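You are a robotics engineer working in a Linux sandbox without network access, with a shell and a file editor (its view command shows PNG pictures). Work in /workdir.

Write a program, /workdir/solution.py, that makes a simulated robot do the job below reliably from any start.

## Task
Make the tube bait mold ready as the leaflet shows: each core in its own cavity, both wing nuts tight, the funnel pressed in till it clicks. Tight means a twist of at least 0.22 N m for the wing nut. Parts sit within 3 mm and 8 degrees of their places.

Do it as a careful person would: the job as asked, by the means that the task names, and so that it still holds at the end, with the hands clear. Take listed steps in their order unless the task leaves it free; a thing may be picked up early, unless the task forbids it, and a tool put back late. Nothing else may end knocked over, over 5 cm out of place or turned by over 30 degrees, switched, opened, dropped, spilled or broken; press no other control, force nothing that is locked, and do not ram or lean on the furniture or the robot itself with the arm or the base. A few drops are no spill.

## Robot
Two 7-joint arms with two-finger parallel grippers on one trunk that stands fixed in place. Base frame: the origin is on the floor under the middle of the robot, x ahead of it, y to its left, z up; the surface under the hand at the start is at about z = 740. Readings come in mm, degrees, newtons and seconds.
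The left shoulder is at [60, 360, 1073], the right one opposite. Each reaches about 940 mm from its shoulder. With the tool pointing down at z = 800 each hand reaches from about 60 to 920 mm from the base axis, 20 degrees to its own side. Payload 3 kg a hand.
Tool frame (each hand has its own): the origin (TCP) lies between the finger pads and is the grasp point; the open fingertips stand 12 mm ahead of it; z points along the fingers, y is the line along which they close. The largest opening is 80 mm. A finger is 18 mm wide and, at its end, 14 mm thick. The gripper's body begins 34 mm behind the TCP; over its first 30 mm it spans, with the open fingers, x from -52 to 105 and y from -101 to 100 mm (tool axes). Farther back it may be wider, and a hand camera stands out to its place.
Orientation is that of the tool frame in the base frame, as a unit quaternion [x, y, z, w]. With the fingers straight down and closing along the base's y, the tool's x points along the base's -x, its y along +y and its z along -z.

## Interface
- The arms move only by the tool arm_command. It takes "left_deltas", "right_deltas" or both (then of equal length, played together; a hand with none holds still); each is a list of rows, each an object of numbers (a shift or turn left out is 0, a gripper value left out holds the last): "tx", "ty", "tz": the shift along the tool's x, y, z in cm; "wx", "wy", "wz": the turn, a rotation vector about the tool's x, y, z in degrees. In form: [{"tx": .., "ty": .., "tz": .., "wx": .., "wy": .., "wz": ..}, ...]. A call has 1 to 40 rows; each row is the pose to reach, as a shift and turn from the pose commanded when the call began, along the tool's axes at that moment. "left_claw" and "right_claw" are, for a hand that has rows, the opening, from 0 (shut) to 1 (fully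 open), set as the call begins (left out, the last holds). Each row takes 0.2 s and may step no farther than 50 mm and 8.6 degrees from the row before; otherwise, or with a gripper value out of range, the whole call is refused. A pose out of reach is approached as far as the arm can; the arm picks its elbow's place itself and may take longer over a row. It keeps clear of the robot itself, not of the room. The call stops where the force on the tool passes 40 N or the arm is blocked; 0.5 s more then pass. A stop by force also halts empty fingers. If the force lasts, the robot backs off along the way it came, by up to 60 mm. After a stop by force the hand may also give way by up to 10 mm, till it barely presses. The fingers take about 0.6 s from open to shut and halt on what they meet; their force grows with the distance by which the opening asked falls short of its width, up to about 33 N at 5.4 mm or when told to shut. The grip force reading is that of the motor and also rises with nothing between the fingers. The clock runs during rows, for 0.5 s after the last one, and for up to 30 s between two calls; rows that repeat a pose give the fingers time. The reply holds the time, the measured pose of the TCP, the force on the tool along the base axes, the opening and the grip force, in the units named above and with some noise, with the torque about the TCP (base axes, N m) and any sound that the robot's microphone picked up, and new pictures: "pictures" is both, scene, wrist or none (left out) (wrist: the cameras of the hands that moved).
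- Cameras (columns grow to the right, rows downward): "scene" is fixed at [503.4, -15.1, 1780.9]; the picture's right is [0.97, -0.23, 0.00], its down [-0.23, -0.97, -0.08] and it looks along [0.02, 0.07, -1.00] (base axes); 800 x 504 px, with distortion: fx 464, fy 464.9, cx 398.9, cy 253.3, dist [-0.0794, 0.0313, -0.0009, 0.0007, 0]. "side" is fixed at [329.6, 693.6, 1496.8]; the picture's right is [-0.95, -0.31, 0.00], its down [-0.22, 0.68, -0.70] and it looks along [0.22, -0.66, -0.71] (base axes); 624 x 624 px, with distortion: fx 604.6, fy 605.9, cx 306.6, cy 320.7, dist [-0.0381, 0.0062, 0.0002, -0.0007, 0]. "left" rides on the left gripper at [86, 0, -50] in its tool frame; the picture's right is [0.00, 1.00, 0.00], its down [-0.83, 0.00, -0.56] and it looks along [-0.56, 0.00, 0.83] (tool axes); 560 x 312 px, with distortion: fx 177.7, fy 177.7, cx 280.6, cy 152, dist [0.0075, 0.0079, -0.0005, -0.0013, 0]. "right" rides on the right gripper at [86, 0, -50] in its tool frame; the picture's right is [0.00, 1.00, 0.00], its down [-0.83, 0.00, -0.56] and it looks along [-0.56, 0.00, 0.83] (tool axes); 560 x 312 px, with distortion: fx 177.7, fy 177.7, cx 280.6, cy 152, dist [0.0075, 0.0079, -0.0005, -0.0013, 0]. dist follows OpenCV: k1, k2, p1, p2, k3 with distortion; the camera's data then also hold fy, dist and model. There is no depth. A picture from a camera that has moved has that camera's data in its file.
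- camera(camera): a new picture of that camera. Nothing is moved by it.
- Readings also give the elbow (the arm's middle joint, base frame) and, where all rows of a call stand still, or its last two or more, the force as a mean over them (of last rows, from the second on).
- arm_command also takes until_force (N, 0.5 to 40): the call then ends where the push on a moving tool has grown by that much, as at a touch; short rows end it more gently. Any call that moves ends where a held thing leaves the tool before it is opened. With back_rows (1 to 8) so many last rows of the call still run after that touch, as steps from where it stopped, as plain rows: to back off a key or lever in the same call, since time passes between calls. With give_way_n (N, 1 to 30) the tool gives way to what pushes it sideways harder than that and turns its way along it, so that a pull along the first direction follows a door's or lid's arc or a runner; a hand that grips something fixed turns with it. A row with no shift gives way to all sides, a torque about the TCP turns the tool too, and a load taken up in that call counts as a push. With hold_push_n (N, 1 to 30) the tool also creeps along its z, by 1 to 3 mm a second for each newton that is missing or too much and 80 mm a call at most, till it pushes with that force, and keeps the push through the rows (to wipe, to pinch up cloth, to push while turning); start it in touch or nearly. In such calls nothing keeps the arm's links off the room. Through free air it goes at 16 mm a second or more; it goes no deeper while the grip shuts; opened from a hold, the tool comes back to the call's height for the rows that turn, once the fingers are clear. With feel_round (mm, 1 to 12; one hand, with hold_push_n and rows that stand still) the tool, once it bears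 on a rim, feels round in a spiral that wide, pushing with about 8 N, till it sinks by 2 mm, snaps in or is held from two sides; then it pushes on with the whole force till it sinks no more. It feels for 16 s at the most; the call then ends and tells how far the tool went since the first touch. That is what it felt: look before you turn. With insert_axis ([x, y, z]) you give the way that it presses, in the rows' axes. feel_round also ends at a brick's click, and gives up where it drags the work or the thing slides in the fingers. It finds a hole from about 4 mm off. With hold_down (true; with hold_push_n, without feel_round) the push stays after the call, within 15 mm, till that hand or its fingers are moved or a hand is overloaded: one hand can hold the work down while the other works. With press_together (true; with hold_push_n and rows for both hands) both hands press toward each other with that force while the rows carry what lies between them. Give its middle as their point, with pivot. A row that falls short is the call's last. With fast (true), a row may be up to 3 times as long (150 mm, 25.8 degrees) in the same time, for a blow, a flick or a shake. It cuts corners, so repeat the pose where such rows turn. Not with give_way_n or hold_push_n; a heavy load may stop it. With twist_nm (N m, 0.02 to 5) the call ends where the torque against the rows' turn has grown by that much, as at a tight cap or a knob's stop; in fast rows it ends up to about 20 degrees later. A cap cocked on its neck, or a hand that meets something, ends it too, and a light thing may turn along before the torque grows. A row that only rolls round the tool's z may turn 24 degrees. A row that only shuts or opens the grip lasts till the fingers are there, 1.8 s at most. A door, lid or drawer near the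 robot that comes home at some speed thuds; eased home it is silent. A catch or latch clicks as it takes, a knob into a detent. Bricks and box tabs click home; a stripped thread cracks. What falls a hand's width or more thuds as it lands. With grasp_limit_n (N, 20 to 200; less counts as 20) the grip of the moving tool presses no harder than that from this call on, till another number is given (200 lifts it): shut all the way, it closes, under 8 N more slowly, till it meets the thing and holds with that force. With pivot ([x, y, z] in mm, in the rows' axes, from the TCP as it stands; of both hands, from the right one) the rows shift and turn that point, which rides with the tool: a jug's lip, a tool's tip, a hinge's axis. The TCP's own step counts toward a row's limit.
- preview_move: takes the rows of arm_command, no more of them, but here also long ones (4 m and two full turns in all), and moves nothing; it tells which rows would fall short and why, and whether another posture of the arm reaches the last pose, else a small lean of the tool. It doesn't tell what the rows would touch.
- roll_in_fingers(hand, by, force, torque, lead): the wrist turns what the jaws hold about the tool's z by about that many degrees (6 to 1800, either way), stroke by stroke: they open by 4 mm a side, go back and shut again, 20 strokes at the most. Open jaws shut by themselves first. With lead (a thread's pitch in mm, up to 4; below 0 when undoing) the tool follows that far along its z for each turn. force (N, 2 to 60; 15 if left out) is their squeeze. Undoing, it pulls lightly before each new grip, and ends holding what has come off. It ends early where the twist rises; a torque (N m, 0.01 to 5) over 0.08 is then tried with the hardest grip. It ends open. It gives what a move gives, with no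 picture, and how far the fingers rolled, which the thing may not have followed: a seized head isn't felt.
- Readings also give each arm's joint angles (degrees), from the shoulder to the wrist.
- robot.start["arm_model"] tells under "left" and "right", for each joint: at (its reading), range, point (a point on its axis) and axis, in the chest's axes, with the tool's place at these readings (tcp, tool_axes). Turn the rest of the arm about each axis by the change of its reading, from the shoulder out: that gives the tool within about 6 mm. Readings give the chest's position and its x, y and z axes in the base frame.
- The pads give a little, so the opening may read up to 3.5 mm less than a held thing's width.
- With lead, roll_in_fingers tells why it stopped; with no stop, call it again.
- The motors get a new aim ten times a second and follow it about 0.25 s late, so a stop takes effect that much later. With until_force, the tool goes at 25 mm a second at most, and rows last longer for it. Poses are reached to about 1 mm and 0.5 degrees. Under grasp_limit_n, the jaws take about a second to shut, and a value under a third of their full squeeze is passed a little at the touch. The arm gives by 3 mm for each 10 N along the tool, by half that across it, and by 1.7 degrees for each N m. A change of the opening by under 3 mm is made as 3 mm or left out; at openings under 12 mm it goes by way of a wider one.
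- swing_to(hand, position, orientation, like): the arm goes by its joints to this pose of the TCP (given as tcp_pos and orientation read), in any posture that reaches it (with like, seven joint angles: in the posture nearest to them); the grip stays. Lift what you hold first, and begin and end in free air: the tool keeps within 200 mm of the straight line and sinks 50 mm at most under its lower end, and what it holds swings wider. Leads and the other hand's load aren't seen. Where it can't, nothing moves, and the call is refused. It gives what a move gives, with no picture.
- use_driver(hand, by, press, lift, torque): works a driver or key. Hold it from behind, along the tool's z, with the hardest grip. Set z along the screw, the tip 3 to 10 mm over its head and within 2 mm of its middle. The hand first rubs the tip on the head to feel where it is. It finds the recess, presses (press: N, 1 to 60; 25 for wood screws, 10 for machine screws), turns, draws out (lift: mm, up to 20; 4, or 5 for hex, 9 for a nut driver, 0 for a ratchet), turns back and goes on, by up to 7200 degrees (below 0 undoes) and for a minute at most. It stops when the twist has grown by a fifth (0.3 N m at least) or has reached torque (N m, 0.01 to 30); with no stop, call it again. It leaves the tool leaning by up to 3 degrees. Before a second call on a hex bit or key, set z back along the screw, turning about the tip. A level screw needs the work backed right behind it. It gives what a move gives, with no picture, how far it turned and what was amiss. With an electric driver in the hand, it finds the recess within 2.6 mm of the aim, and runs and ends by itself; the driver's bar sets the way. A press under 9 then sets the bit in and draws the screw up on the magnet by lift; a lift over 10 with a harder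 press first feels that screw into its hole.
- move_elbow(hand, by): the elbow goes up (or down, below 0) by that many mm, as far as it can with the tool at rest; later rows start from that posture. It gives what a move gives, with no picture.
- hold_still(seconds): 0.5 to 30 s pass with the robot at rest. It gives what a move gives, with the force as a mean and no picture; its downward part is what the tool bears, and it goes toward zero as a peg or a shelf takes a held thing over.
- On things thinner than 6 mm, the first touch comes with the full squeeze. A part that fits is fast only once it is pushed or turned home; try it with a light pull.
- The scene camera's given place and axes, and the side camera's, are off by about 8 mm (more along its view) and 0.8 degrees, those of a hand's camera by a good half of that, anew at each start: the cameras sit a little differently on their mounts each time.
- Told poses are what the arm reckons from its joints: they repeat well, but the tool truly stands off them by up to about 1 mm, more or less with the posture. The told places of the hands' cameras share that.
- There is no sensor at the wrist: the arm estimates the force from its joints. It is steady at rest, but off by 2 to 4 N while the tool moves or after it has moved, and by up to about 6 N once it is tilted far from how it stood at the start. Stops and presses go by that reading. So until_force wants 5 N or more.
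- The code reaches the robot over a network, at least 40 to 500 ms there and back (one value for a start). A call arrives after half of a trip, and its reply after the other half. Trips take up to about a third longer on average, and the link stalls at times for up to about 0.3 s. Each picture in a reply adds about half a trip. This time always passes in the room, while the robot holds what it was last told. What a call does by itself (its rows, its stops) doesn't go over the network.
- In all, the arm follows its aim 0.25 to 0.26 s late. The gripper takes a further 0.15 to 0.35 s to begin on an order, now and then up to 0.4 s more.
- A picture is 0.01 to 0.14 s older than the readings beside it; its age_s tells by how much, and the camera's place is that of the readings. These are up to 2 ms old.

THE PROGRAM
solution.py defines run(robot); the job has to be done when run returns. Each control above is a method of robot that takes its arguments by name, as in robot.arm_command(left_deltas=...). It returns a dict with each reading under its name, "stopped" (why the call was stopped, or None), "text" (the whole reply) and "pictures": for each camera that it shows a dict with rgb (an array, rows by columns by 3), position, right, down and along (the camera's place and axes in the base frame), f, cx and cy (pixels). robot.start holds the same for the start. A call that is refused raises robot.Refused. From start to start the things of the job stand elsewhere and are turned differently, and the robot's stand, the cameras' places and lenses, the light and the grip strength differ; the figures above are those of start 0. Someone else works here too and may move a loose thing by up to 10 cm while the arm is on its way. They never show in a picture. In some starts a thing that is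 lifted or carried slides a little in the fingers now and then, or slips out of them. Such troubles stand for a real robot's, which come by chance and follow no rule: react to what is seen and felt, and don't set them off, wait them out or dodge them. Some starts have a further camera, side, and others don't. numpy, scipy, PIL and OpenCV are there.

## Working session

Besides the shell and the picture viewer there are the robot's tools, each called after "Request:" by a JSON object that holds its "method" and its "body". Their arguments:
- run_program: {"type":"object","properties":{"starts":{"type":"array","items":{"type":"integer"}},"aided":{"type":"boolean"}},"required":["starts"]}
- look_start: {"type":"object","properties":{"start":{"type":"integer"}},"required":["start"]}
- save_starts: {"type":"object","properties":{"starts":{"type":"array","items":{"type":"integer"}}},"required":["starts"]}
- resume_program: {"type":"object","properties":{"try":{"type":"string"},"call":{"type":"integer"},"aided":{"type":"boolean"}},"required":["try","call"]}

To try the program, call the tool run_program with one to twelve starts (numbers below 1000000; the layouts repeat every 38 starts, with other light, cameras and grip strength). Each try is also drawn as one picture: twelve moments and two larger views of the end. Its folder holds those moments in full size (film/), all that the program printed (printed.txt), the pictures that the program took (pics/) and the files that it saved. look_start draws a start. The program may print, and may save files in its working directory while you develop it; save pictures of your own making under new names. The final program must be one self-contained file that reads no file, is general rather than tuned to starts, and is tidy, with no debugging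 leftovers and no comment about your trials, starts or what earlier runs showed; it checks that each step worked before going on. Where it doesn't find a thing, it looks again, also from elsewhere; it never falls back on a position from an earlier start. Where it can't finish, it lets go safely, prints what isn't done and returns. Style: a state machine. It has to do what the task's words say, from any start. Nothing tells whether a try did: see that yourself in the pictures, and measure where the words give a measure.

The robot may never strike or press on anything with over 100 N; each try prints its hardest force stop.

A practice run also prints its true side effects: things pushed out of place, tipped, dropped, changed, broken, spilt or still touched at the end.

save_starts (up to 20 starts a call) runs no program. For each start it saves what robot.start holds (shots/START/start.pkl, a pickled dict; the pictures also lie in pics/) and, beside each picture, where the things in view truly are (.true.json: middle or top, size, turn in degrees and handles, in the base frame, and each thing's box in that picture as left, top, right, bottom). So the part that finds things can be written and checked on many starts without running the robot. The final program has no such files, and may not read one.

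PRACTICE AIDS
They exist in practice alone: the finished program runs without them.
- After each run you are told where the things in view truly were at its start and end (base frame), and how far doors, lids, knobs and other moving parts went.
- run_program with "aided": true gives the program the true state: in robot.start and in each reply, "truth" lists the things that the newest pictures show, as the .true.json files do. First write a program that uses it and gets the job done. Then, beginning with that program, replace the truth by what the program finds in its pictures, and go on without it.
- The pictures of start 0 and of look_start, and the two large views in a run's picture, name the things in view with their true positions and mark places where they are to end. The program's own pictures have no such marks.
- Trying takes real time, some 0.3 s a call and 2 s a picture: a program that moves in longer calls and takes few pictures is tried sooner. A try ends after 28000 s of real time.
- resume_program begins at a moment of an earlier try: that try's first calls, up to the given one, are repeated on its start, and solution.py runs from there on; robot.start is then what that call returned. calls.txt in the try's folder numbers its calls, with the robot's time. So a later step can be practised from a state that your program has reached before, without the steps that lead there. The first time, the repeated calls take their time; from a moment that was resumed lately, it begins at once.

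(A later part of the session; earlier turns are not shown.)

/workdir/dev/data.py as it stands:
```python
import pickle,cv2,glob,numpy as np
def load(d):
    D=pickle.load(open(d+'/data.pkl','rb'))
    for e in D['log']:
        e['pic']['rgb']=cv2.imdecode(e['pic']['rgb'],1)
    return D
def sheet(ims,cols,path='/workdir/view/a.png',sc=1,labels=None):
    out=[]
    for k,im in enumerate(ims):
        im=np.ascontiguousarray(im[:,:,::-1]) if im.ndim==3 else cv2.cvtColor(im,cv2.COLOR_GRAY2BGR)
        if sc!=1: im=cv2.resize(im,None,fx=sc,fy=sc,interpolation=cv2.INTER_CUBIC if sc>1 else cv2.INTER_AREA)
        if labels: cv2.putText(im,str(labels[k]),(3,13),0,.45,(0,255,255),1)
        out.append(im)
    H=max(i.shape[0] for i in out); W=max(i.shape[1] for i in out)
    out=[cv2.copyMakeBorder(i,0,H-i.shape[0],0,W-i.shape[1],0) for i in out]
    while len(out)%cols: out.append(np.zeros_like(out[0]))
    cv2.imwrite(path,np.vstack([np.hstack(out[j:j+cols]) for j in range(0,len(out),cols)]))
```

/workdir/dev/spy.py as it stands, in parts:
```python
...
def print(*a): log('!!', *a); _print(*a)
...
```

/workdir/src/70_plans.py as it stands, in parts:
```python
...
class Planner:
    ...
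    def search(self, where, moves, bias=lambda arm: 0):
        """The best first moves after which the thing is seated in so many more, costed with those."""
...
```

```bash
cd /workdir && cat dev/spy.py dev/build.sh dev/lib.py; ls dev runs
```

```text
# ================================================================ DEV ONLY
import pickle, time, sys, traceback
np.set_printoptions(suppress=True, precision=1, linewidth=220)
_out = open('out.txt', 'w'); _pics = open('pics.pkl', 'wb'); _t0 = time.time(); _S = {'truth': [], 'n': 0, 'calls': 0, 'state': '', 'clock': 0}
_print = print
def log(*a): _out.write(' '.join(map(str, a)) + '\n'); _out.flush()
def print(*a): log('!!', *a); _print(*a)
_KNOWN = ('clock', 'left_', 'right_', 'chest', 'left joints', 'right joints', 'pictures')
class _Spy:
    def __init__(s, r): s.r = r; s.start = r.start; s.Refused = r.Refused
    def __getattr__(s, n):
        f = getattr(s.r, n)
        def call(**k):
            r = f(**k); _S['calls'] += 1; _S['clock'] = r.get('clock', _S['clock']); h = 'left' if 'left_deltas' in k or k.get('hand') == 'left' else 'right'
            if r.get('pictures') and 'truth' in r: _S['truth'] = r['truth']
            extra = [l.split('; the commanded')[0][:150] for l in r['text'].split('\n') if not l.startswith(_KNOWN) and l.strip()]
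            opts = {a: (round(b, 2) if isinstance(b, float) else b) for a, b in k.items() if 'deltas' not in a and a != 'insert_axis'}
            if h + '_tcp_pos' in r: log('      c%d' % _S['calls'], h[0], len(k.get(h + '_deltas', [])), opts or '', r[h + '_tcp_pos'], 'F', r[h + '_wrist_force'], 'Mz', r[h + '_wrist_torque'][2], 'w', r[h + '_grip_width'], 'q', np.round(r[h + '_joint angles']).astype(int), extra or '')
            return r
        return call
def _vs(t):
    N = {'upper half': 'upper mold half', 'funnel': 'sprue funnel', 'rack': 'pin rack', 'leaflet': 'mold leaflet'}.get(t.kind.name, 'mold core' if 'core' in t.kind.name else t.kind.name)
    k = t.kind
    for c in CORES + [PIN, FUNNEL]:
        if c.name == k.name: k = c
    m = spot(t.pose, (k.shape.corners.min(0) + k.shape.corners.max(0)) / 2)
    if N == 'mold leaflet': m = spot(t.pose, (0, 96.5, 132))
    T = [u for u in _S['truth'] if u['name'] == N]
    s = '%s q%.2f %s yaw %.0f tilt %.0f' % (t.kind.name, t.quality, m, heading(t.pose), angle_between(t.pose[:3, 2], Z))
    if T:
        u = min(T, key=lambda u: math.dist(u['centre'], m)); s += ' | off %s yaw %.0f tilt %.0f' % (m - u['centre'], u['yaw'], u['tilt'])
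    return s
def _wrap(owner, name, after):
    f = owner[name] if isinstance(owner, dict) else getattr(owner, name)
    def g(*a, **k):
        r = f(*a, **k); after(r, *a); return r
    if isinstance(owner, dict): owner[name] = g
    else: setattr(owner, name, g)
def _keep(v, arm):
    v.n = _S['n']; _S['n'] += 1
    p = dict(v.picture); p['rgb'] = cv2.imencode('.png', p['rgb'])[1]
    pickle.dump(dict(n=v.n, state=_S['state'], task=_S['job'].task.name, side=arm.side, pic=p, tool=v.tool, opening=v.opening, truth=_S['truth'], told=arm.camera.told_mount, err=arm.camera.mount_error.copy(), tint=arm.camera.table_tint, call=_S['calls']), _pics); _pics.flush()
    log('    pic', v.n)
def _fit(tag, t, views):
    pickle.dump(dict(fit=tag, kind=t.kind.name, pose=t.pose, q=t.quality, views=[v.n for v in views], task=_S['job'].task.name, state=_S['state']), _pics); _pics.flush()
    log('  ', tag, _vs(t), [v.n for v in views])
_wrap(Arm, 'look', _keep)
_G = globals()
_wrap(_G, 'locate_again', lambda r, t, l, v: _fit('again', r, v))
_wrap(_G, 'locate_held', lambda r, k, w, v: (_fit('held', r, [v]), log('      moved', (inverse(v.tool) @ r.pose)[:3, 3] - (inverse(v.tool) @ w)[:3, 3], turn_vector(v.tool[:3, :3].T @ r.pose[:3, :3] @ w[:3, :3].T @ v.tool[:3, :3]))))
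_wrap(_G, 'find_leaflet', lambda r, m, a: _fit('leaflet', r, m.views))
_wrap(_G, 'find_slab', lambda r, k, m, *a: _fit('slab', r, best_views(m.views, r.centre, 4)))
_wrap(_G, 'judge', lambda r, k, w, v: _S.__setitem__('judged', (r, v)) or (sys._getframe(2).f_code.co_name in ('pick', 'calibrate') and _fit('judge', r, v)))
_wrap(Task, 'sighted', lambda r, t, m, v: _fit('sighted ' + ('yes' if r else 'NO') + ' d%s' % (_S['judged'][0].pose[:3, 3] - (m @ t.seat)[:3, 3]), *_S['judged']))
_wrap(Job, 'sight_mold', lambda r, j, v, *a: log('   mold', r[:3, 3], 'moved', r[:3, 3] - j.arm.mold[:3, 3], '%.2f' % (heading(r) - heading(j.arm.mold))))
_wrap(Job, 'replan', lambda r, j, *a: log('   plan', j.plan.arm.side, 'cost %.1f' % j.plan.cost, 'seats' if j.plan.seats else 'to %s' % j.thing.kind.centre(j.plan.goal), 'loose' * j.plan.grasp.loose, 'w', j.plan.grasp.width, 'pick', j.plan.pick[:3, 3], 'lean', lean_of(j.plan.pick)[:2], lean_of(j.plan.goal @ j.plan.grasp.tool)[:2]))
_wrap(Job, 'find', lambda r, j: [_fit('found', t, best_views(j.views, t.centre, 3)) for t in j.loose])
_wrap(Job, 'calibrate', lambda r, j: [log('   cal', a.side, a.mold[:3, 3], '%.2f' % heading(a.mold), a.camera.mount_error) for a in j.arms])
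def _state(name):
    f = getattr(Job, name)
    def g(self):
        _S['state'] = name; _S['job'] = self
        log('%s %s  [call %d clock %.0f real %.0f]' % (name.upper(), self.task.name, _S['calls'], _S['clock'], time.time() - _t0))
        return f(self)
    setattr(Job, name, g)
for _s in State:
    if _s is not State.END: _state(_s.name.lower())
def run(robot):
    _S['truth'] = robot.start.get('truth', [])
    try: Job(_Spy(robot)).run()
    except Exception: log(traceback.format_exc()); raise
    log('END [call %d clock %.0f real %.0f pics %d]' % (_S['calls'], _S['clock'], time.time() - _t0, _S['n']))
cd /workdir; if [ "$1" = final ]; then cat src/[0-9]*.py > solution.py; else cat src/[0-9]*.py dev/spy.py > solution.py; fi; python3 -m py_compile solution.py && wc solution.py; rm -rf __pycache__
import glob,sys,time,pickle
sys.path.insert(0,'/workdir/dev')
from data import load,sheet
for _f in sorted(glob.glob('/workdir/src/[0-9]*.py')): exec(compile(open(_f).read(),_f,'exec'))
np.set_printoptions(suppress=True,precision=2,linewidth=200)
def mkviews(log):
    cams={}; out=[]
    for e in log:
        h=e['cam']
        if h not in('left','right'): continue
        s=e['read']; T=pose(s[h+'_tcp_pos'],Rotation.from_quat(s[h+'_orientation']).as_matrix())
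        cams.setdefault(h,Camera(e['pic'],T))
        v=View(e['pic'],cams[h],T,s[h+'_grip_width']); v.tag=e['tag']; v.hand=h; v.truth=e.get('truth'); out.append(v)
    return cams,out
def draw(v,items,sc=3,pad=14,crop=True,mask=False):
    im=cv2.resize(v.picture['rgb'],None,fx=sc,fy=sc,interpolation=cv2.INTER_CUBIC); P=[]
    if mask:
        m=cv2.resize(v.free,None,fx=sc,fy=sc,interpolation=cv2.INTER_NEAREST)>.5; im[~m]=im[~m]//2+np.array([0,0,90],np.uint8)
    for s,T in items:
        l=trace(s,T,v); P.append(l.pixels)
        for p,b in zip(l.pixels,l.bounding):
            q=np.round((p+.5)*sc-.5).astype(int); im[q[1],q[0]]=(0,255,255) if b else (255,0,255)
            if sc>=4: im[q[1]:q[1]+2,q[0]:q[0]+2]=im[q[1],q[0]]
    P=np.vstack(P)
    if crop and len(P):
        a=np.maximum(P.min(0)-pad,0).astype(int)*sc; b=(P.max(0)+pad).astype(int)*sc; im=im[a[1]:b[1],a[0]:b[0]]
    return im
NOM=pose((86,0,-50),np.column_stack([Y,(-0.8277,0,-0.5612),(-0.5612,0,0.8277)]))
def true_thing(t):
    n=t['name']; c=np.array(t['centre']); R=turn(t['yaw']*Z)
    if n=='mold core':
        k=int(np.argmin(abs(np.array((40,45,50,55))-max(t['size'])))); L=40+5*k
        return Thing(CORES[k],pose([*(c-(L/2-8)*R[:,1])[:2],c[2]-11.5],R))
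    if n=='dowel pin': return Thing(PIN,pose(c-13*Z))
    if n=='upper mold half': return Thing(LID,pose(c-23*Z,R))
    if n=='pin rack': return Thing(RACK,pose([*c[:2],TABLE],R))
    if n=='wing nut': R=R@turn(t['tilt']*X); return Thing(NUT,pose(c-11*R[:,2],R))
    if n=='sprue funnel': R=R@turn(t['tilt']*X); return Thing(FUNNEL,pose(c-17*R[:,2],R))
    if n=='mold leaflet': return Thing(LEAFLET,flat_pose(*c[:2],TABLE,t['yaw'])@pose((0,-96.5,0)))
def true_things(seen):
    T=[true_thing(t) for t in seen]; T=[t for t in T if t]
    r=[t for t in T if t.kind is RACK]
    if r: T.append(Thing(MOLD,flat_pose(r[0].pose[0,3]-95,r[0].pose[1,3]+260,TABLE,-90)))
    return T
def versus(t,TT):
    o=min((u for u in TT if u.kind is t.kind),key=lambda u:np.linalg.norm(u.centre-t.centre))
    a=np.linalg.norm(turn_vector(o.pose[:3,:3].T@t.pose[:3,:3]))
    if t.kind in(PIN,FUNNEL,NUT): a=angle_between(o.pose[:3,2],t.pose[:3,2])
    if t.kind is RACK: a=min(a,180-a)
    return np.linalg.norm(o.centre-t.centre),a
dev:
ba0.py
base0.py
base1.py
build.sh
cal.pkl
cal2.pkl
cam0.py
data.py
lib.py
o.sh
sheet.py
show.py
spy.py
t1.py
t10.py
t11.py
t12.py
t13.py
t14.py
t2.py
t3.py
t4.py
t5.py
t6.py
t7.py
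t8.py
t9.py
truth.py

runs:
002_start1
004_start0
005_start0
006_start0
007_start0
008_start0
009_start0
010_start0
011_start0
012_start0
013_start0
014_start0
015_start0
016_start1
016_start20
016_start3
016_start9
017_start0
```

```bash
cd /workdir && grep -n 'c6[4-9][0-9] ' runs/017_start0/out.txt | cut -c1-260 | head -60; tail -5 runs/017_start0/out.txt | cut -c1-250
```

```text
1064:      c640 r 2 {'right_claw': 0.37} [519.1, -100.7, 753.7] F [-0.4, -0.4, 1.5] Mz -0.01 w 30.0 q [-82 -70 114 122  84  59  11] 
1065:      c641 r 6  [519.1, -101.1, 788.4] F [0.1, 0.8, -1.9] Mz -0.33 w 30.0 q [-80 -67 110 124  80  61  12] 
1069:      c642 r 2 {'right_claw': 1.0} [519.2, -101.1, 788.5] F [0.1, 0.9, -2.0] Mz -0.33 w 80.0 q [-80 -67 110 124  80  61  12] 
1070:      c643 r 21  [398.3, -489.8, 1030.0] F [1.0, 1.3, -1.2] Mz -0.1 w 80.0 q [-82 -55  56 152  45  73 -58] 
1071:      c644 l 24  [528.9, -100.8, 811.8] F [0.3, -0.4, -1.0] Mz 0.03 w 79.6 q [-93 -54 131  98  51  52  16] 
1072:      c645 l 2  [529.5, -101.9, 809.2] F [0.6, -0.2, 0.3] Mz 0.12 w 79.6 q [-94 -55 131  98  51  52  16] 
1073:      c646 l 2 {'pictures': 'wrist'} [529.5, -101.9, 809.3] F [0.6, -0.2, 0.2] Mz 0.12 w 79.6 q [-94 -55 131  98  51  52  16] 
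1075:      c647 l 18  [519.9, -109.7, 809.0] F [1.0, 0.5, -1.0] Mz -0.09 w 79.6 q [-100  -48  142  100   40   46  -58] 
1076:      c648 l 2 {'pictures': 'wrist'} [519.9, -109.6, 808.9] F [1.1, 0.7, -1.0] Mz -0.09 w 79.6 q [-100  -48  142  100   40   46  -58] 
1081:      c649 l 2 {'left_claw': 0.66} [520.0, -109.6, 808.9] F [1.0, 0.6, -0.9] Mz -0.1 w 52.6 q [-100  -48  142  100   40   46  -58] 
1082:      c650 l 17  [511.6, -109.0, 790.5] F [2.0, -1.6, -0.6] Mz 0.28 w 52.6 q [-101  -58  150   84  -16   66  -54] 
1083:      c651 l 2 {'pictures': 'wrist'} [511.5, -109.0, 790.5] F [1.8, -1.6, -0.7] Mz 0.27 w 52.6 q [-101  -58  150   84  -16   66  -54] 
1086:      c652 l 15 {'until_force': 8} [512.1, -107.1, 756.1] F [3.4, -2.5, -1.5] Mz 0.4 w 52.6 q [-98 -64 145  82  -8  64 -56] 
1087:      c653 l 2 {'left_claw': 0.0} [512.1, -107.1, 756.2] F [3.3, -2.5, -1.5] Mz 0.4 w 37.5 q [-98 -64 145  82  -8  64 -56] 
1089:      c654 l 24  [514.7, -107.3, 786.2] F [0.1, 0.2, -0.1] Mz 0.09 w 37.5 q [-102  -69  123   85   82   91 -149] 
1090:      c655 l 1  [514.6, -107.3, 776.8] F [-0.1, 0.0, -0.9] Mz -0.08 w 37.5 q [-103  -70  123   84   83   91 -149] 
1092:      c656 l 16 {'until_force': 6} [514.9, -107.7, 759.1] F [-0.3, 0.2, 0.5] Mz 0.07 w 37.2 q [-103  -71  124   83   84   90 -149] ['stopped in row 16 (left hand): the force on the tool changed by as much as was asked']
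1093:      c657 l 2 {'left_claw': 0.64} [514.9, -107.7, 759.1] F [-0.4, 0.3, 0.4] Mz 0.08 w 51.1 q [-103  -71  124   83   84   90 -149] 
1094:      c658 l 6  [514.2, -107.5, 794.5] F [0.0, 0.0, -1.5] Mz -0.04 w 51.1 q [-102  -68  122   85   82   92 -148] 
1098:      c659 l 2 {'left_claw': 1.0} [514.2, -107.6, 794.3] F [0.0, 0.1, -1.5] Mz -0.03 w 80.0 q [-102  -68  122   85   82   92 -148] 
1099:      c660 l 12  [502.7, -114.7, 810.9] F [0.9, 0.2, -1.2] Mz -0.1 w 80.0 q [ -76  -79  105   98   81   74 -131] 
1100:      c661 l 2 {'pictures': 'wrist'} [502.6, -114.7, 810.9] F [0.8, 0.2, -1.2] Mz -0.09 w 80.0 q [ -76  -79  105   98   81   74 -131] 
1102:      c662 l 18  [503.2, -103.3, 811.3] F [1.4, -0.4, -1.1] Mz 0.09 w 80.0 q [ -76  -75  108  100   78   71 -209] ['left hand out of reach, approached as far as the arm can: row 16 (row 16: the arm would meet the other arm; short by 1.0 mm and 4.0 degrees
1103:      c663 l 2 {'pictures': 'wrist'} [503.3, -103.3, 811.3] F [1.3, -0.4, -1.0] Mz 0.08 w 80.0 q [ -76  -75  108  100   78   71 -209] 
1108:      c664 l 2 {'left_claw': 0.36} [503.3, -103.3, 811.3] F [1.3, -0.5, -1.2] Mz 0.08 w 29.1 q [ -76  -75  108  100   78   71 -209] 
1109:      c665 l 7  [504.1, -103.9, 810.9] F [0.8, -0.5, -0.5] Mz 0.04 w 29.1 q [ -77  -75  108  100   77   70 -209] ['left hand out of reach, approached as far as the arm can: row 3 (row 3: the arm would meet the other arm; short by 5.0 mm and 3.0 degrees)']
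1112:      c666 l 2 {'left_claw': 0.36} [504.0, -104.1, 811.0] F [0.8, -0.8, -0.5] Mz 0.05 w 29.1 q [ -77  -75  108  100   77   70 -209] 
1113:      c667 l 6  [504.0, -104.1, 811.0] F [0.7, -0.8, -0.4] Mz 0.05 w 29.1 q [ -77  -75  108  100   77   70 -209] ['left hand out of reach, approached as far as the arm can: row 1 (row 1: the arm would meet the other arm; short by 6.0 mm and 0.0 degrees)']
1116:      c668 l 2 {'left_claw': 0.36} [504.0, -104.1, 811.0] F [0.7, -0.8, -0.3] Mz 0.05 w 29.1 q [ -77  -75  108  100   77   70 -209] 
1117:      c669 l 6  [504.0, -104.1, 811.0] F [0.8, -0.7, -0.4] Mz 0.05 w 29.1 q [ -77  -75  108  100   77   70 -209] ['left hand out of reach, approached as far as the arm can: row 1 (row 1: the arm would meet the other arm; short by 6.0 mm and 0.0 degrees)']
1120:      c670 l 2 {'left_claw': 0.36} [504.0, -104.1, 811.0] F [0.8, -0.8, -0.4] Mz 0.05 w 29.1 q [ -77  -75  108  100   77   70 -209] 
1121:      c671 l 6  [504.0, -104.1, 811.0] F [0.7, -0.8, -0.5] Mz 0.05 w 29.1 q [ -77  -75  108  100   77   70 -209] ['left hand out of reach, approached as far as the arm can: row 1 (row 1: the arm would meet the other arm; short by 6.0 mm and 0.0 degrees)']
1124:      c672 l 2 {'left_claw': 0.36} [504.0, -104.1, 811.0] F [0.7, -0.8, -0.5] Mz 0.05 w 29.1 q [ -77  -75  108  100   77   70 -209] 
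1125:      c673 l 6  [504.0, -104.1, 811.0] F [0.6, -0.8, -0.5] Mz 0.06 w 29.1 q [ -77  -75  108  100   77   70 -209] ['left hand out of reach, approached as far as the arm can: row 1 (row 1: the arm would meet the other arm; short by 6.0 mm and 0.0 degrees)']
1128:      c674 l 2 {'left_claw': 0.36} [504.0, -104.1, 811.0] F [0.7, -0.8, -0.4] Mz 0.05 w 29.1 q [ -77  -75  108  100   77   70 -209] 
1129:      c675 l 6  [504.0, -104.1, 811.0] F [0.8, -0.9, -0.4] Mz 0.05 w 29.1 q [ -77  -75  108  100   77   70 -209] ['left hand out of reach, approached as far as the arm can: row 1 (row 1: the arm would meet the other arm; short by 6.0 mm and 0.0 degrees)']
1132:      c676 l 2 {'left_claw': 0.36} [504.0, -104.1, 811.0] F [0.8, -0.8, -0.5] Mz 0.05 w 29.1 q [ -77  -75  108  100   77   70 -209] 
1133:      c677 l 6  [504.0, -104.1, 811.0] F [0.8, -0.9, -0.4] Mz 0.05 w 29.1 q [ -77  -75  108  100   77   70 -209] ['left hand out of reach, approached as far as the arm can: row 1 (row 1: the arm would meet the other arm; short by 6.0 mm and 0.0 degrees)']
1136:      c678 l 2 {'left_claw': 0.36} [504.0, -104.1, 811.0] F [0.7, -0.8, -0.3] Mz 0.05 w 29.1 q [ -77  -75  108  100   77   70 -209] 
1137:      c679 l 6  [504.0, -104.1, 811.0] F [0.7, -0.7, -0.5] Mz 0.05 w 29.1 q [ -77  -75  108  100   77   70 -209] ['left hand out of reach, approached as far as the arm can: row 1 (row 1: the arm would meet the other arm; short by 6.0 mm and 0.0 degrees)']
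1140:      c680 l 2 {'left_claw': 0.36} [504.0, -104.1, 811.0] F [0.7, -0.8, -0.4] Mz 0.05 w 29.1 q [ -77  -75  108  100   77   70 -209] 
1141:      c681 l 6  [504.0, -104.1, 811.0] F [0.7, -0.8, -0.3] Mz 0.05 w 29.1 q [ -77  -75  108  100   77   70 -209] ['left hand out of reach, approached as far as the arm can: row 1 (row 1: the arm would meet the other arm; short by 6.0 mm and 0.0 degrees)']
1144:      c682 l 2 {'left_claw': 0.36} [504.0, -104.1, 811.0] F [0.8, -0.8, -0.4] Mz 0.05 w 29.1 q [ -77  -75  108  100   77   70 -209] 
1145:      c683 l 6  [504.0, -104.1, 811.0] F [0.6, -0.9, -0.4] Mz 0.06 w 29.1 q [ -77  -75  108  100   77   70 -209] ['left hand out of reach, approached as far as the arm can: row 1 (row 1: the arm would meet the other arm; short by 6.0 mm and 0.0 degrees)']
1148:      c684 l 2 {'left_claw': 0.36} [504.0, -104.1, 811.0] F [0.7, -0.8, -0.4] Mz 0.05 w 29.1 q [ -77  -75  108  100   77   70 -209] 
1149:      c685 l 6  [504.0, -104.1, 811.0] F [0.7, -1.0, -0.4] Mz 0.06 w 29.1 q [ -77  -75  108  100   77   70 -209] ['left hand out of reach, approached as far as the arm can: row 1 (row 1: the arm would meet the other arm; short by 6.0 mm and 0.0 degrees)']
1152:      c686 l 2 {'left_claw': 0.36} [504.0, -104.1, 811.0] F [0.6, -0.9, -0.5] Mz 0.05 w 29.1 q [ -77  -75  108  100   77   70 -209] 
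1153:      c687 l 6  [504.0, -104.1, 811.0] F [0.7, -0.9, -0.3] Mz 0.05 w 29.1 q [ -77  -75  108  100   77   70 -209] ['left hand out of reach, approached as far as the arm can: row 1 (row 1: the arm would meet the other arm; short by 6.0 mm and 0.0 degrees)']
1156:      c688 l 2 {'left_claw': 0.36} [504.0, -104.1, 811.0] F [0.7, -0.9, -0.3] Mz 0.05 w 29.1 q [ -77  -75  108  100   77   70 -209] 
1157:      c689 l 6  [504.0, -104.1, 811.0] F [0.7, -0.8, -0.5] Mz 0.04 w 29.1 q [ -77  -75  108  100   77   70 -209] ['left hand out of reach, approached as far as the arm can: row 1 (row 1: the arm would meet the other arm; short by 6.0 mm and 0.0 degrees)']
1160:      c690 l 2 {'left_claw': 0.36} [504.0, -104.1, 811.0] F [0.7, -0.9, -0.4] Mz 0.05 w 29.1 q [ -77  -75  108  100   77   70 -209] 
1161:      c691 l 6  [504.0, -104.1, 811.0] F [0.7, -0.8, -0.4] Mz 0.05 w 29.1 q [ -77  -75  108  100   77   70 -209] ['left hand out of reach, approached as far as the arm can: row 1 (row 1: the arm would meet the other arm; short by 6.0 mm and 0.0 degrees)']
1164:      c692 l 2 {'left_claw': 0.36} [504.0, -104.1, 811.0] F [0.7, -0.8, -0.5] Mz 0.06 w 29.1 q [ -77  -75  108  100   77   70 -209] 
1165:      c693 l 6  [504.0, -104.1, 811.0] F [0.7, -0.8, -0.4] Mz 0.06 w 29.1 q [ -77  -75  108  100   77   70 -209] ['left hand out of reach, approached as far as the arm can: row 1 (row 1: the arm would meet the other arm; short by 6.0 mm and 0.0 degrees)']
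1168:      c694 l 2 {'left_claw': 0.36} [504.0, -104.1, 811.0] F [0.7, -0.9, -0.4] Mz 0.06 w 29.1 q [ -77  -75  108  100   77   70 -209] 
1169:      c695 l 6  [504.0, -104.1, 811.0] F [0.6, -0.9, -0.4] Mz 0.05 w 29.1 q [ -77  -75  108  100   77   70 -209] ['left hand out of reach, approached as far as the arm can: row 1 (row 1: the arm would meet the other arm; short by 6.0 mm and 0.0 degrees)']
      c694 l 2 {'left_claw': 0.36} [504.0, -104.1, 811.0] F [0.7, -0.9, -0.4] Mz 0.06 w 29.1 q [ -77  -75  108  100   77   70 -209] 
      c695 l 6  [504.0, -104.1, 811.0] F [0.6, -0.9, -0.4] Mz 0.05 w 29.1 q [ -77  -75  108  100   77   70 -209] ['left hand out of reach, approached as far as the arm can: row 1 (row 1: the arm would meet the other arm; short by 6.0 mm and 0.0 degre
!! second wing nut: the hand did not come clear
!! Not done: second wing nut, funnel.
END [call 695 clock 1798 real 1943 pics 179]
```

```bash
cd /workdir && grep '^      c' runs/017_start0/out.txt | awk 'NR<=110' | sed -e "s/'pictures': 'wrist'/P/" | grep -v '{P}' | sed -e 's/F \[[^]]*\] Mz [-0-9.]* //' | cut -c1-170
```

```text
      c1 l 15  [399.7, 489.6, 1029.8] w 80.0 q [ -5 -31 -15 155 -10  56 -13] 
      c2 r 17  [399.8, -490.2, 1029.6] w 80.0 q [ -3 -31 -18 154 -11  56 -12] 
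      c3 l 10  [440.3, 490.0, 1030.2] w 80.0 q [  2 -24 -21 148 -10  55 -41] 
      c5 l 12  [439.7, 279.5, 1029.7] w 80.0 q [ 11 -25   1 151   1  54   1] 
      c7 l 11  [439.9, 69.8, 1030.8] w 80.0 q [ 18 -10  19 135   4  54  34] 
      c9 l 19  [399.2, 489.6, 1030.3] w 80.0 q [ -4 -31 -17 155 -10  56 -12] 
      c10 r 9  [439.5, -490.6, 1030.3] w 80.0 q [  4 -25 -23 148 -11  55 -40] 
      c12 r 12  [439.9, -279.6, 1029.3] w 80.0 q [ 12 -25   0 151  -1  54   2] 
      c14 r 11  [440.8, -70.1, 1030.3] w 80.0 q [ 20  -9  17 135   4  54  35] 
      c16 r 15  [427.4, -366.5, 935.7] w 80.0 q [  4  -8  -5 148  -1  59   0] 
      c18 r 13  [428.6, -120.4, 935.9] w 80.0 q [ 19   2  11 136  10  58  24] 
      c20 r 15  [637.6, -366.1, 933.8] w 80.0 q [  4  24  -6 104   2  70  -2] 
      c22 r 13  [636.0, -120.3, 934.2] w 80.0 q [18 31  3 92  5 73 19] 
      c24 r 14  [786.9, -366.3, 922.2] w 80.0 q [ 2 41 -4 81  3 59 -2] 
      c26 r 13  [786.6, -120.5, 921.1] w 80.0 q [19 50 -1 65  0 65 18] 
      c28 r 23  [400.4, -490.8, 1030.8] w 80.0 q [ -3 -31 -18 154 -11  56 -12] 
      c29 l 17  [427.4, 124.8, 932.9] w 80.0 q [ 19   1  10 137  10  58  23] 
      c31 l 13  [428.6, 370.8, 934.1] w 80.0 q [  4  -8  -5 148  -2  58  -1] 
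      c33 l 13  [426.6, 615.7, 933.8] w 80.0 q [-12   3 -20 135 -10  58 -26] 
      c35 l 22  [636.8, 124.6, 931.3] w 80.0 q [19 31  2 93  5 73 18] 
      c37 l 13  [636.5, 370.7, 934.2] w 80.0 q [  4  24  -6 104   2  70  -2] 
      c39 l 13  [636.7, 615.6, 934.7] w 80.0 q [-12  33 -12  91   0  73 -23] 
      c41 l 14  [784.7, 370.1, 920.9] w 80.0 q [ 3 40 -5 81  4 58 -3] 
      c43 l 13  [786.4, 615.6, 920.3] w 80.0 q [-15  51  -7  64   6  66 -22] 
      c45 l 22  [577.9, 126.7, 839.5] w 80.0 q [ 25  24   0 123   1  33  24] 
      c47 l 18  [571.9, 124.0, 836.4] w 80.0 q [ 10  25  14 124 -11  32 -48] 
      c49 l 18  [568.3, 127.4, 836.5] w 80.0 q [  -5   27   29  125  -24   33 -119] 
      c51 l 24  [571.0, 130.7, 836.5] w 80.0 q [ 18  24   6 125  -4  31   0] 
      c52 l 20  [573.9, 131.2, 837.0] w 80.0 q [ 38  25 -14 125  11  32  96] 
      c54 l 19  [399.2, 488.9, 1031.7] w 80.0 q [ 16 -37 -36 154 -24  60  -1] 
      c55 r 24  [565.5, 105.2, 843.0] w 80.0 q [34 41 10 94 -9 46 48] 
      c56 r 3  [574.2, 132.5, 837.5] w 80.0 q [36 46 10 86 -9 49 49] 
      c58 r 18  [566.8, 133.9, 837.2] w 80.0 q [ 25  47  24  87 -23  50 -23] 
      c60 r 18  [565.5, 127.8, 836.9] w 80.0 q [ 15  51  37  88 -35  53 -97] 
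      c62 r 18  [570.1, 123.3, 836.3] w 80.0 q [   7   57   47   87  -47   58 -173] 
      c64 r 24  [478.0, -205.8, 940.6] w 80.0 q [-29  -8  50 146  10  39 -98] 
      c65 r 21  [400.3, -489.9, 1030.4] w 80.0 q [-58 -37  36 154  24  60 -41] 
      c66 l 23  [752.7, 125.3, 813.8] w 80.0 q [ 34  53 -20  79  20  51   9] 
      c68 l 18  [746.5, 118.8, 816.0] w 80.0 q [ 24  50  -5  80   6  50 -64] 
      c70 l 2 {'left_claw': 0.38} [746.5, 118.8, 816.0] w 29.5 q [ 24  50  -5  80   6  50 -64] 
      c71 l 17  [746.3, 125.3, 800.0] w 29.5 q [ 34  54 -19  81  21  49   5] 
      c73 l 15 {'until_force': 8} [745.7, 125.6, 764.5] w 29.5 q [ 33  57 -18  79  21  47   5] 
      c74 l 2 {'left_claw': 0.0} [745.8, 125.6, 764.6] w 15.2 q [ 33  57 -18  79  21  47   5] 
      c75 l 23  [538.6, 170.4, 800.7] w 15.2 q [ 26  24  -4 134   4  22 -71] 
      c77 l 1  [539.3, 171.4, 798.4] w 15.2 q [ 26  24  -4 134   3  22 -72] 
      c78 l 15 {'until_force': 8} [538.9, 171.3, 784.5] w 15.2 q [ 26  26  -3 133   3  20 -72] ['stopped in row 15 (left hand): the force on the tool changed by as much a
      c79 l 2 {'left_claw': 0.36} [538.8, 171.3, 784.5] w 29.1 q [ 26  26  -3 133   3  20 -72] 
      c80 l 6  [537.7, 171.6, 819.5] w 29.1 q [ 26  21  -4 135   2  24 -72] 
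      c82 l 2 {'left_claw': 1.0} [537.7, 171.6, 819.6] w 79.8 q [ 26  21  -4 135   2  24 -72] 
      c83 l 10  [660.5, 271.7, 819.6] w 79.8 q [ 11  32  -3 114   2  34 -93] 
      c85 l 18  [665.8, 272.5, 818.3] w 79.8 q [ 26  34 -18 112  17  36 -23] 
      c87 l 2 {'left_claw': 0.38} [665.9, 272.5, 818.4] w 29.6 q [ 26  34 -18 112  17  36 -23] 
      c88 l 24  [662.9, 278.0, 808.8] w 29.6 q [   2   33    6  114   -7   33 -136] 
      c89 l 2  [663.2, 276.9, 799.3] w 29.6 q [   2   34    6  114   -6   32 -136] 
      c91 l 15 {'until_force': 8} [663.6, 276.6, 763.9] w 29.6 q [   2   39    6  112   -8   29 -136] 
      c92 l 2 {'left_claw': 0.0} [663.7, 276.6, 764.2] w 15.3 q [   2   39    6  112   -8   29 -136] 
      c93 l 20  [538.8, 143.3, 799.9] w 15.3 q [ 26  25  -1 132   1  24 -66] 
      c95 l 1  [538.6, 143.6, 798.7] w 15.3 q [ 23  25   2 132   4  22 -69] 
      c96 l 15 {'until_force': 8} [538.6, 143.9, 784.5] w 15.2 q [ 23  27   2 132   4  20 -69] ['stopped in row 15 (left hand): the force on the tool changed by as much a
      c97 l 2 {'left_claw': 0.36} [538.6, 143.9, 784.5] w 29.1 q [ 23  27   2 132   4  20 -69] 
      c98 l 6  [538.1, 144.0, 819.6] w 29.1 q [ 22  22   2 133   3  24 -69] 
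      c100 l 2 {'left_claw': 1.0} [538.2, 143.9, 819.5] w 79.8 q [ 22  22   2 133   3  24 -69] 
      c101 l 10  [698.0, 73.1, 821.0] w 79.8 q [ 25  45  -1  90   1  45 -57] 
      c103 l 18  [702.5, 75.9, 820.2] w 79.8 q [ 38  47 -16  89  16  47  14] 
      c105 l 2 {'left_claw': 0.38} [702.5, 75.9, 820.2] w 29.7 q [ 38  47 -16  89  16  47  14] 
      c106 l 17  [699.0, 76.2, 800.1] w 29.7 q [ 26  47  -3  90   3  43 -50] 
      c108 l 15 {'until_force': 8} [698.4, 76.5, 765.4] w 29.7 q [ 26  51  -2  88   3  41 -51] 
      c109 l 2 {'left_claw': 0.0} [698.4, 76.6, 765.4] w 15.3 q [ 26  51  -2  88   3  41 -51] 
      c110 l 16  [539.2, 114.7, 801.7] w 15.3 q [ 26  26   1 129   0  25 -63] 
```

```bash
cd /workdir && python3 -c "
import pickle
s=pickle.load(open('shots/0/start.pkl','rb'))
m=s['arm_model']['left']
for k,v in m.items(): print(k,v)
print(s['arm_model'].keys())
"; sed -n 1102p runs/017_start0/out.txt; grep '^      c' runs/017_start0/out.txt | sed -e 's/F \[[^]]*\] Mz [-0-9.]* //' | awk '{print}' | python3 -c "
import sys,re
last={}
for l in sys.stdin:
    m=re.search(r'c(\d+) (\w) .*q \[([^]]*)\]',l)
    q=list(map(int,m.group(3).split())); h=m.group(2)
    if h not in last or abs(q[2]-last[h][2])>22:
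        print(m.group(1),h,q, re.search(r'\[[^]]*\]',l).group(0)); last[h]=q
"
```

```text
at [11.16, -13.63, 7.07, 131.96, 1.89, 61.57, 17.1]
range [[-164.0, 164.0], [-99.0, 99.0], [-164.0, 164.0], [6.0, 174.0], [-164.0, 164.0], [-33.0, 179.0], [-209.0, 119.0]]
point [[60.0, 360.0, 0.0], [60.0, 360.0, 0.0], [-13.1, 374.4, 307.1], [63.0, 349.0, 326.4], [422.5, 235.4, 216.2], [422.5, 235.4, 216.2], [506.6, 209.4, 109.2]]
axis [[0.0, 0.0, -1.0], [0.1935, 0.9811, 0.0], [0.2312, -0.0456, -0.9718], [0.3095, 0.9505, 0.029], [-0.8405, 0.2591, 0.4759], [0.2946, 0.9556, 0.0], [-0.0002, 0.0, 1.0]]
slides [False, False, False, False, False, False, False]
tcp [506.6, 209.4, 9.2]
tool_axes [[-1.0, 0.0006, -0.0002], [0.0006, 1.0, 0.0], [0.0002, 0.0, -1.0]]
dict_keys(['left', 'right'])
      c662 l 18  [503.2, -103.3, 811.3] F [1.4, -0.4, -1.1] Mz 0.09 w 80.0 q [ -76  -75  108  100   78   71 -209] ['left hand out of reach, approached as far as the arm can: row 16 (row 16: the arm would meet the other arm; short by 1.0 mm and 4.0 degrees)']
1 l [-5, -31, -15, 155, -10, 56, -13] [399.7, 489.6, 1029.8]
2 r [-3, -31, -18, 154, -11, 56, -12] [399.8, -490.2, 1029.6]
7 l [18, -10, 19, 135, 4, 54, 34] [439.9, 69.8, 1030.8]
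9 l [-4, -31, -17, 155, -10, 56, -12] [399.2, 489.6, 1030.3]
14 r [20, -9, 17, 135, 4, 54, 35] [440.8, -70.1, 1030.3]
20 r [4, 24, -6, 104, 2, 70, -2] [637.6, -366.1, 933.8]
29 l [19, 1, 10, 137, 10, 58, 23] [427.4, 124.8, 932.9]
33 l [-12, 3, -20, 135, -10, 58, -26] [426.6, 615.7, 933.8]
47 l [10, 25, 14, 124, -11, 32, -48] [571.9, 124.0, 836.4]
52 l [38, 25, -14, 125, 11, 32, 96] [573.9, 131.2, 837.0]
58 r [25, 47, 24, 87, -23, 50, -23] [566.8, 133.9, 837.2]
62 r [7, 57, 47, 87, -47, 58, -173] [570.1, 123.3, 836.3]
120 l [-10, 34, 12, 111, -11, 36, -150] [679.5, 337.6, 822.9]
123 l [16, 36, -14, 110, 14, 35, -37] [681.9, 336.5, 807.2]
140 l [36, 24, 18, 133, -17, 26, -91] [344.9, -73.6, 811.3]
147 l [22, 28, -5, 124, 6, 28, -48] [600.3, 196.6, 808.6]
162 l [1, 5, -34, 133, -8, 58, -28] [428.7, 627.9, 933.8]
164 l [31, 31, -11, 93, 12, 74, 16] [628.0, 107.2, 936.1]
177 r [-59, -13, 88, 138, 24, 61, 12] [417.9, -133.8, 934.9]
179 r [-129, -40, 121, 103, 32, 78, -20] [634.6, -348.3, 935.0]
187 r [-63, -39, 41, 153, 28, 61, -44] [400.9, -490.9, 1031.2]
190 l [9, 24, 15, 125, -12, 32, -67] [567.2, 125.7, 837.3]
201 l [-23, 2, -11, 136, -12, 58, -26] [409.0, 629.3, 935.1]
203 l [9, 34, 12, 88, 0, 75, 20] [658.7, 138.0, 935.6]
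214 r [-71, -22, 71, 146, 22, 62, -19] [431.9, -363.7, 934.8]
216 r [-62, -26, 94, 134, 37, 67, 7] [409.8, -88.2, 933.8]
220 r [-118, -48, 123, 88, 42, 86, -3] [646.3, -125.8, 934.4]
226 r [-68, -42, 45, 153, 32, 64, -47] [399.7, -489.4, 1031.1]
232 l [-18, 31, 41, 125, -35, 36, -112] [564.5, 129.5, 836.3]
236 r [-99, -54, 125, 107, 57, 52, -3] [591.7, -46.4, 808.0]
257 r [-56, -37, 69, 149, 44, 55, -91] [458.0, -273.9, 961.8]
259 l [-85, -50, 128, 102, 48, 54, 22] [474.9, -137.4, 847.5]
278 l [-66, -41, 44, 153, 31, 63, -46] [400.4, 490.3, 1030.1]
279 r [-79, -62, 113, 115, 71, 59, -3] [515.6, -3.6, 810.0]
305 r [-83, -43, 84, 140, 41, 74, -31] [451.8, -343.5, 935.5]
309 r [-125, -55, 109, 95, 46, 87, -27] [658.7, -342.6, 934.2]
317 r [-79, -50, 54, 152, 41, 70, -55] [400.9, -491.2, 1029.9]
318 l [-67, -35, 92, 133, 43, 73, -4] [435.4, 129.5, 933.3]
324 l [-115, -44, 124, 94, 39, 82, -2] [621.9, 118.3, 933.3]
332 l [-164, -83, 93, 61, 82, 91, -45] [777.9, 625.1, 920.8]
340 l [-88, -80, 69, 149, 67, 91, -90] [429.9, 422.8, 995.1]
342 r [-83, -45, 119, 131, 63, 44, -10] [490.2, -99.4, 810.4]
347 r [-120, -38, 142, 118, 50, 67, -167] [486.8, -106.7, 791.8]
354 r [-80, -37, 90, 148, 45, 66, -69] [405.3, -310.9, 877.2]
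363 r [-142, -68, 114, 65, 60, 79, -20] [817.6, -326.5, 923.0]
367 r [-82, -55, 57, 152, 46, 73, -58] [399.1, -489.9, 1027.7]
374 l [-109, -75, 92, 89, 76, 106, 3] [646.6, 136.5, 934.7]
388 l [-86, -75, 69, 150, 65, 87, -88] [430.5, 423.0, 994.0]
390 r [-80, -45, 117, 133, 65, 44, -31] [478.8, -100.8, 809.9]
402 r [-64, -32, 67, 152, 30, 66, -24] [397.8, -348.4, 935.4]
404 r [-78, -33, 105, 123, 41, 73, 4] [464.6, -76.4, 933.6]
414 r [-69, -42, 46, 152, 32, 64, -47] [401.4, -491.4, 1030.2]
421 l [-96, -72, 92, 101, 74, 103, 4] [585.3, 102.0, 933.0]
444 l [-82, -86, 116, 71, 31, 89, -59] [452.7, -107.1, 756.2]
446 l [-102, -56, 139, 81, 35, 86, -169] [453.9, -112.8, 823.2]
452 l [-60, -42, 82, 145, 43, 66, -105] [423.1, 222.4, 924.8]
453 l [-83, -56, 57, 151, 46, 74, -58] [399.8, 489.2, 1031.2]
454 r [-77, -43, 120, 139, 70, 40, -13] [434.7, -106.7, 789.6]
643 r [-82, -55, 56, 152, 45, 73, -58] [398.3, -489.8, 1030.0]
644 l [-93, -54, 131, 98, 51, 52, 16] [528.9, -100.8, 811.8]
660 l [-76, -79, 105, 98, 81, 74, -131] [502.7, -114.7, 810.9]
```

```bash
cd /workdir && grep -n '^TIGHTEN' runs/017_start0/out.txt; awk '/^TIGHTEN/{f=1} f&&/^CHOOSE/{exit} f' runs/017_start0/out.txt | sed -e "s/ q \[[^]]* \([-0-9]*\)\]/ q7 \1/" -e "s/'hold_push_n': 6, 'twist_nm': 0.35/HP/" -e "s/'right_claw'/c/" -e 's/(right hand)//' | cut -c7-150 | awk 'NR<=32 || NR>128'
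```

```text
878:TIGHTEN first wing nut  [call 471 clock 1315 real 1242]
N first wing nut  [call 471 clock 1315 real 1242]
c472 r 2 {c: 0.62} [564.0, 197.9, 840.5] F [0.0, 0.0, -0.8] Mz -0.33 w 50.0 q7 -77 
c473 r 5  [562.8, 198.1, 834.7] F [-1.1, -0.2, -0.3] Mz -0.07 w 50.0 q7 -77 
c474 r 2 {'pictures': 'wrist'} [562.8, 198.1, 834.8] F [-1.0, -0.2, -0.3] Mz -0.07 w 50.0 q7 -77 
c 169
d [570.  129.6 740. ] moved [0.5 0.  0.3] 0.00
hted yes d[ 0.1  0.  -0.2] wing nut q0.56 [563.9 197.5 801.7] yaw -74 tilt 1 | off [-0.1 -0.5 -0.3] yaw -68 tilt 0 [169]
c475 r 1  [564.1, 197.7, 834.6] F [-0.7, 0.6, 0.1] Mz -0.21 w 50.0 q7 -76 
c476 r 16 {'until_force': 8} [563.8, 197.4, 800.6] F [0.3, 0.2, 0.8] Mz 0.0 w 50.0 q7 -77 
c477 r 2 {c: 0.0} [563.9, 198.0, 800.8] F [1.9, 1.4, 2.0] Mz -0.02 w 15.1 q7 -78 
c478 r 17 {HP} [564.1, 197.3, 800.2] F [-0.9, 0.5, 4.9] Mz -0.17 w 14.4 q7 17 
c479 r 2 {c: 0.62} [564.1, 197.3, 800.1] F [-1.1, 0.5, 0.7] Mz -0.19 w 50.4 q7 17 
c480 r 24  [563.4, 197.9, 797.7] F [-0.7, -1.5, -0.6] Mz -0.12 w 50.4 q7 -122 
c481 r 6  [563.8, 198.4, 800.1] F [-1.4, -0.1, -1.2] Mz -0.2 w 50.4 q7 -158 
c482 r 2 {c: 0.0} [564.2, 197.4, 800.0] F [-0.6, 0.6, -1.0] Mz -0.14 w 14.4 q7 -158 
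c483 r 30 {HP} [563.8, 197.5, 799.4] F [-3.3, -2.1, 4.6] Mz -0.05 w 14.4 q7 16 
c484 r 2 {c: 0.62} [563.9, 197.5, 799.4] F [-0.6, -0.9, -1.1] Mz -0.05 w 50.4 q7 16 
c485 r 24  [564.7, 197.1, 796.9] F [-0.7, -0.3, 0.1] Mz -0.1 w 50.4 q7 -120 
c486 r 7  [563.2, 198.3, 799.6] F [1.3, -0.3, -0.1] Mz -0.09 w 50.4 q7 -159 
c487 r 2 {c: 0.0} [563.5, 197.3, 799.6] F [0.3, -2.1, -0.3] Mz -0.1 w 14.4 q7 -159 
c488 r 31 {HP} [564.9, 197.5, 799.2] F [1.4, -0.7, 6.3] Mz -0.04 w 14.4 q7 16 
c489 r 2 {c: 0.62} [564.9, 197.5, 799.2] F [0.7, 0.9, 0.1] Mz -0.05 w 50.4 q7 16 
c490 r 24  [562.5, 198.3, 796.1] F [1.2, 0.1, 1.4] Mz -0.19 w 50.4 q7 -121 
c491 r 7  [564.3, 197.8, 800.2] F [0.0, 0.2, -1.6] Mz -0.12 w 50.4 q7 -160 
c492 r 2 {c: 0.0} [564.2, 197.4, 800.1] F [-0.2, -1.2, -1.2] Mz -0.23 w 14.4 q7 -160 
c493 r 30 {HP} [564.2, 197.5, 799.6] F [-2.6, -3.4, 6.7] Mz -0.17 w 14.4 q7 15 
c494 r 2 {c: 0.62} [564.2, 197.5, 799.6] F [-0.5, 0.3, -0.5] Mz -0.18 w 50.4 q7 15 
c495 r 24  [563.4, 197.6, 795.9] F [0.4, 0.7, -1.4] Mz 0.05 w 50.4 q7 -121 
c496 r 7  [565.0, 197.7, 800.1] F [-1.3, 0.2, -1.1] Mz 0.01 w 50.4 q7 -160 
c497 r 2 {c: 0.0} [565.0, 197.4, 800.0] F [-1.1, -1.1, -1.3] Mz -0.01 w 14.3 q7 -160 
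c498 r 30 {HP} [563.3, 197.4, 799.9] F [-4.5, -7.3, 7.0] Mz 0.02 w 14.2 q7 15 
c499 r 2 {c: 0.62} [563.3, 197.4, 799.8] F [0.4, -0.9, -0.5] Mz -0.09 w 50.2 q7 15 
c596 r 1  [564.4, 198.0, 799.1] F [-1.3, -0.1, -0.2] Mz 0.13 w 14.3 q7 -52 
c597 r 1  [564.4, 198.0, 799.1] F [-1.0, 0.0, -0.2] Mz 0.14 w 14.3 q7 -52 
c598 r 1  [564.4, 198.0, 799.1] F [-0.8, 0.0, -0.2] Mz 0.08 w 14.3 q7 -52 
c599 r 1  [564.3, 197.8, 799.1] F [0.2, -0.3, -0.1] Mz 0.27 w 14.7 q7 -48 
c600 r 1  [564.3, 197.8, 799.1] F [-0.3, -1.0, 0.2] Mz 0.04 w 14.6 q7 -48 
c601 r 1  [564.3, 197.8, 799.1] F [-0.7, -0.6, 0.2] Mz 0.01 w 14.6 q7 -48 
c602 r 1  [564.3, 197.8, 799.1] F [-1.1, -0.7, 0.6] Mz 0.07 w 14.6 q7 -48 
c603 r 1  [564.3, 197.8, 799.1] F [-0.5, -1.2, 0.1] Mz -0.03 w 14.6 q7 -48 
c604 r 1  [564.3, 197.7, 799.1] F [-0.4, -1.1, -1.4] Mz 0.18 w 14.7 q7 -45 
c605 r 1  [564.3, 197.7, 799.1] F [0.2, -0.6, -1.6] Mz 0.26 w 14.7 q7 -44 
c606 r 1  [564.3, 197.7, 799.1] F [0.0, -0.6, -1.5] Mz 0.06 w 14.7 q7 -44 
c607 r 1  [564.3, 197.7, 799.1] F [0.5, -0.6, -1.5] Mz 0.21 w 14.7 q7 -44 
c608 r 1  [564.3, 197.7, 799.1] F [-0.3, -0.6, -1.3] Mz 0.01 w 14.7 q7 -44 
c609 r 1  [564.3, 197.6, 799.1] F [0.4, -1.5, -0.8] Mz 0.48 w 14.8 q7 -41 
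c610 r 1  [564.3, 197.6, 799.1] F [-0.7, -0.8, -0.5] Mz 0.2 w 14.8 q7 -40 
c611 r 1  [564.3, 197.6, 799.1] F [0.2, -1.1, -0.9] Mz 0.42 w 14.8 q7 -40 
c612 r 1  [564.3, 197.6, 799.1] F [-0.5, -1.1, -0.3] Mz 0.12 w 14.8 q7 -40 
c613 r 1  [564.3, 197.6, 799.1] F [-0.2, -1.0, -0.6] Mz 0.12 w 14.8 q7 -40 
c614 r 1  [564.3, 197.6, 799.1] F [-0.2, -0.9, -0.6] Mz 0.47 w 14.8 q7 -37 
c615 r 1  [564.2, 197.5, 799.2] F [0.1, -0.5, -0.5] Mz 0.32 w 14.8 q7 -37 
c616 r 1  [564.2, 197.5, 799.2] F [-1.0, -0.9, -0.2] Mz 0.15 w 14.8 q7 -37 
c617 r 1  [564.2, 197.5, 799.2] F [0.0, -0.8, -0.6] Mz 0.21 w 14.8 q7 -37 
c618 r 1  [564.2, 197.5, 799.2] F [-0.2, -0.6, -0.4] Mz 0.24 w 14.8 q7 -37 
c619 r 1  [564.2, 197.5, 799.2] F [-1.1, -2.5, -0.3] Mz 0.55 w 15.0 q7 -33 
c620 r 1  [564.2, 197.5, 799.2] F [-0.8, -2.4, -0.3] Mz 0.43 w 15.0 q7 -33 
c621 r 1  [564.2, 197.5, 799.2] F [0.3, -2.2, -0.7] Mz 0.58 w 15.0 q7 -33 
c622 r 1  [564.2, 197.5, 799.2] F [0.0, -0.6, -0.5] Mz 0.48 w 15.0 q7 -33 
c623 r 1  [564.2, 197.5, 799.2] F [-0.4, -2.0, -0.5] Mz 0.44 w 15.0 q7 -33 
c624 r 2 {c: 0.62} [564.3, 198.0, 799.4] F [0.0, -0.2, -0.5] Mz -0.05 w 50.0 q7 -32 
c625 r 6  [564.3, 197.5, 834.0] F [-0.5, -0.4, -2.3] Mz -0.29 w 50.0 q7 -32 
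c626 r 2 {'pictures': 'wrist'} [564.2, 197.7, 834.1] F [-0.8, -0.2, -2.4] Mz -0.3 w 50.0 q7 -32 
c 170
hted yes d[-0.  -0.1 -7.5] wing nut q0.65 [563.7 197.7 794.4] yaw -92 tilt 1 | off [-0.3 -0.3 -0.6] yaw -92 tilt 0 [170]
```

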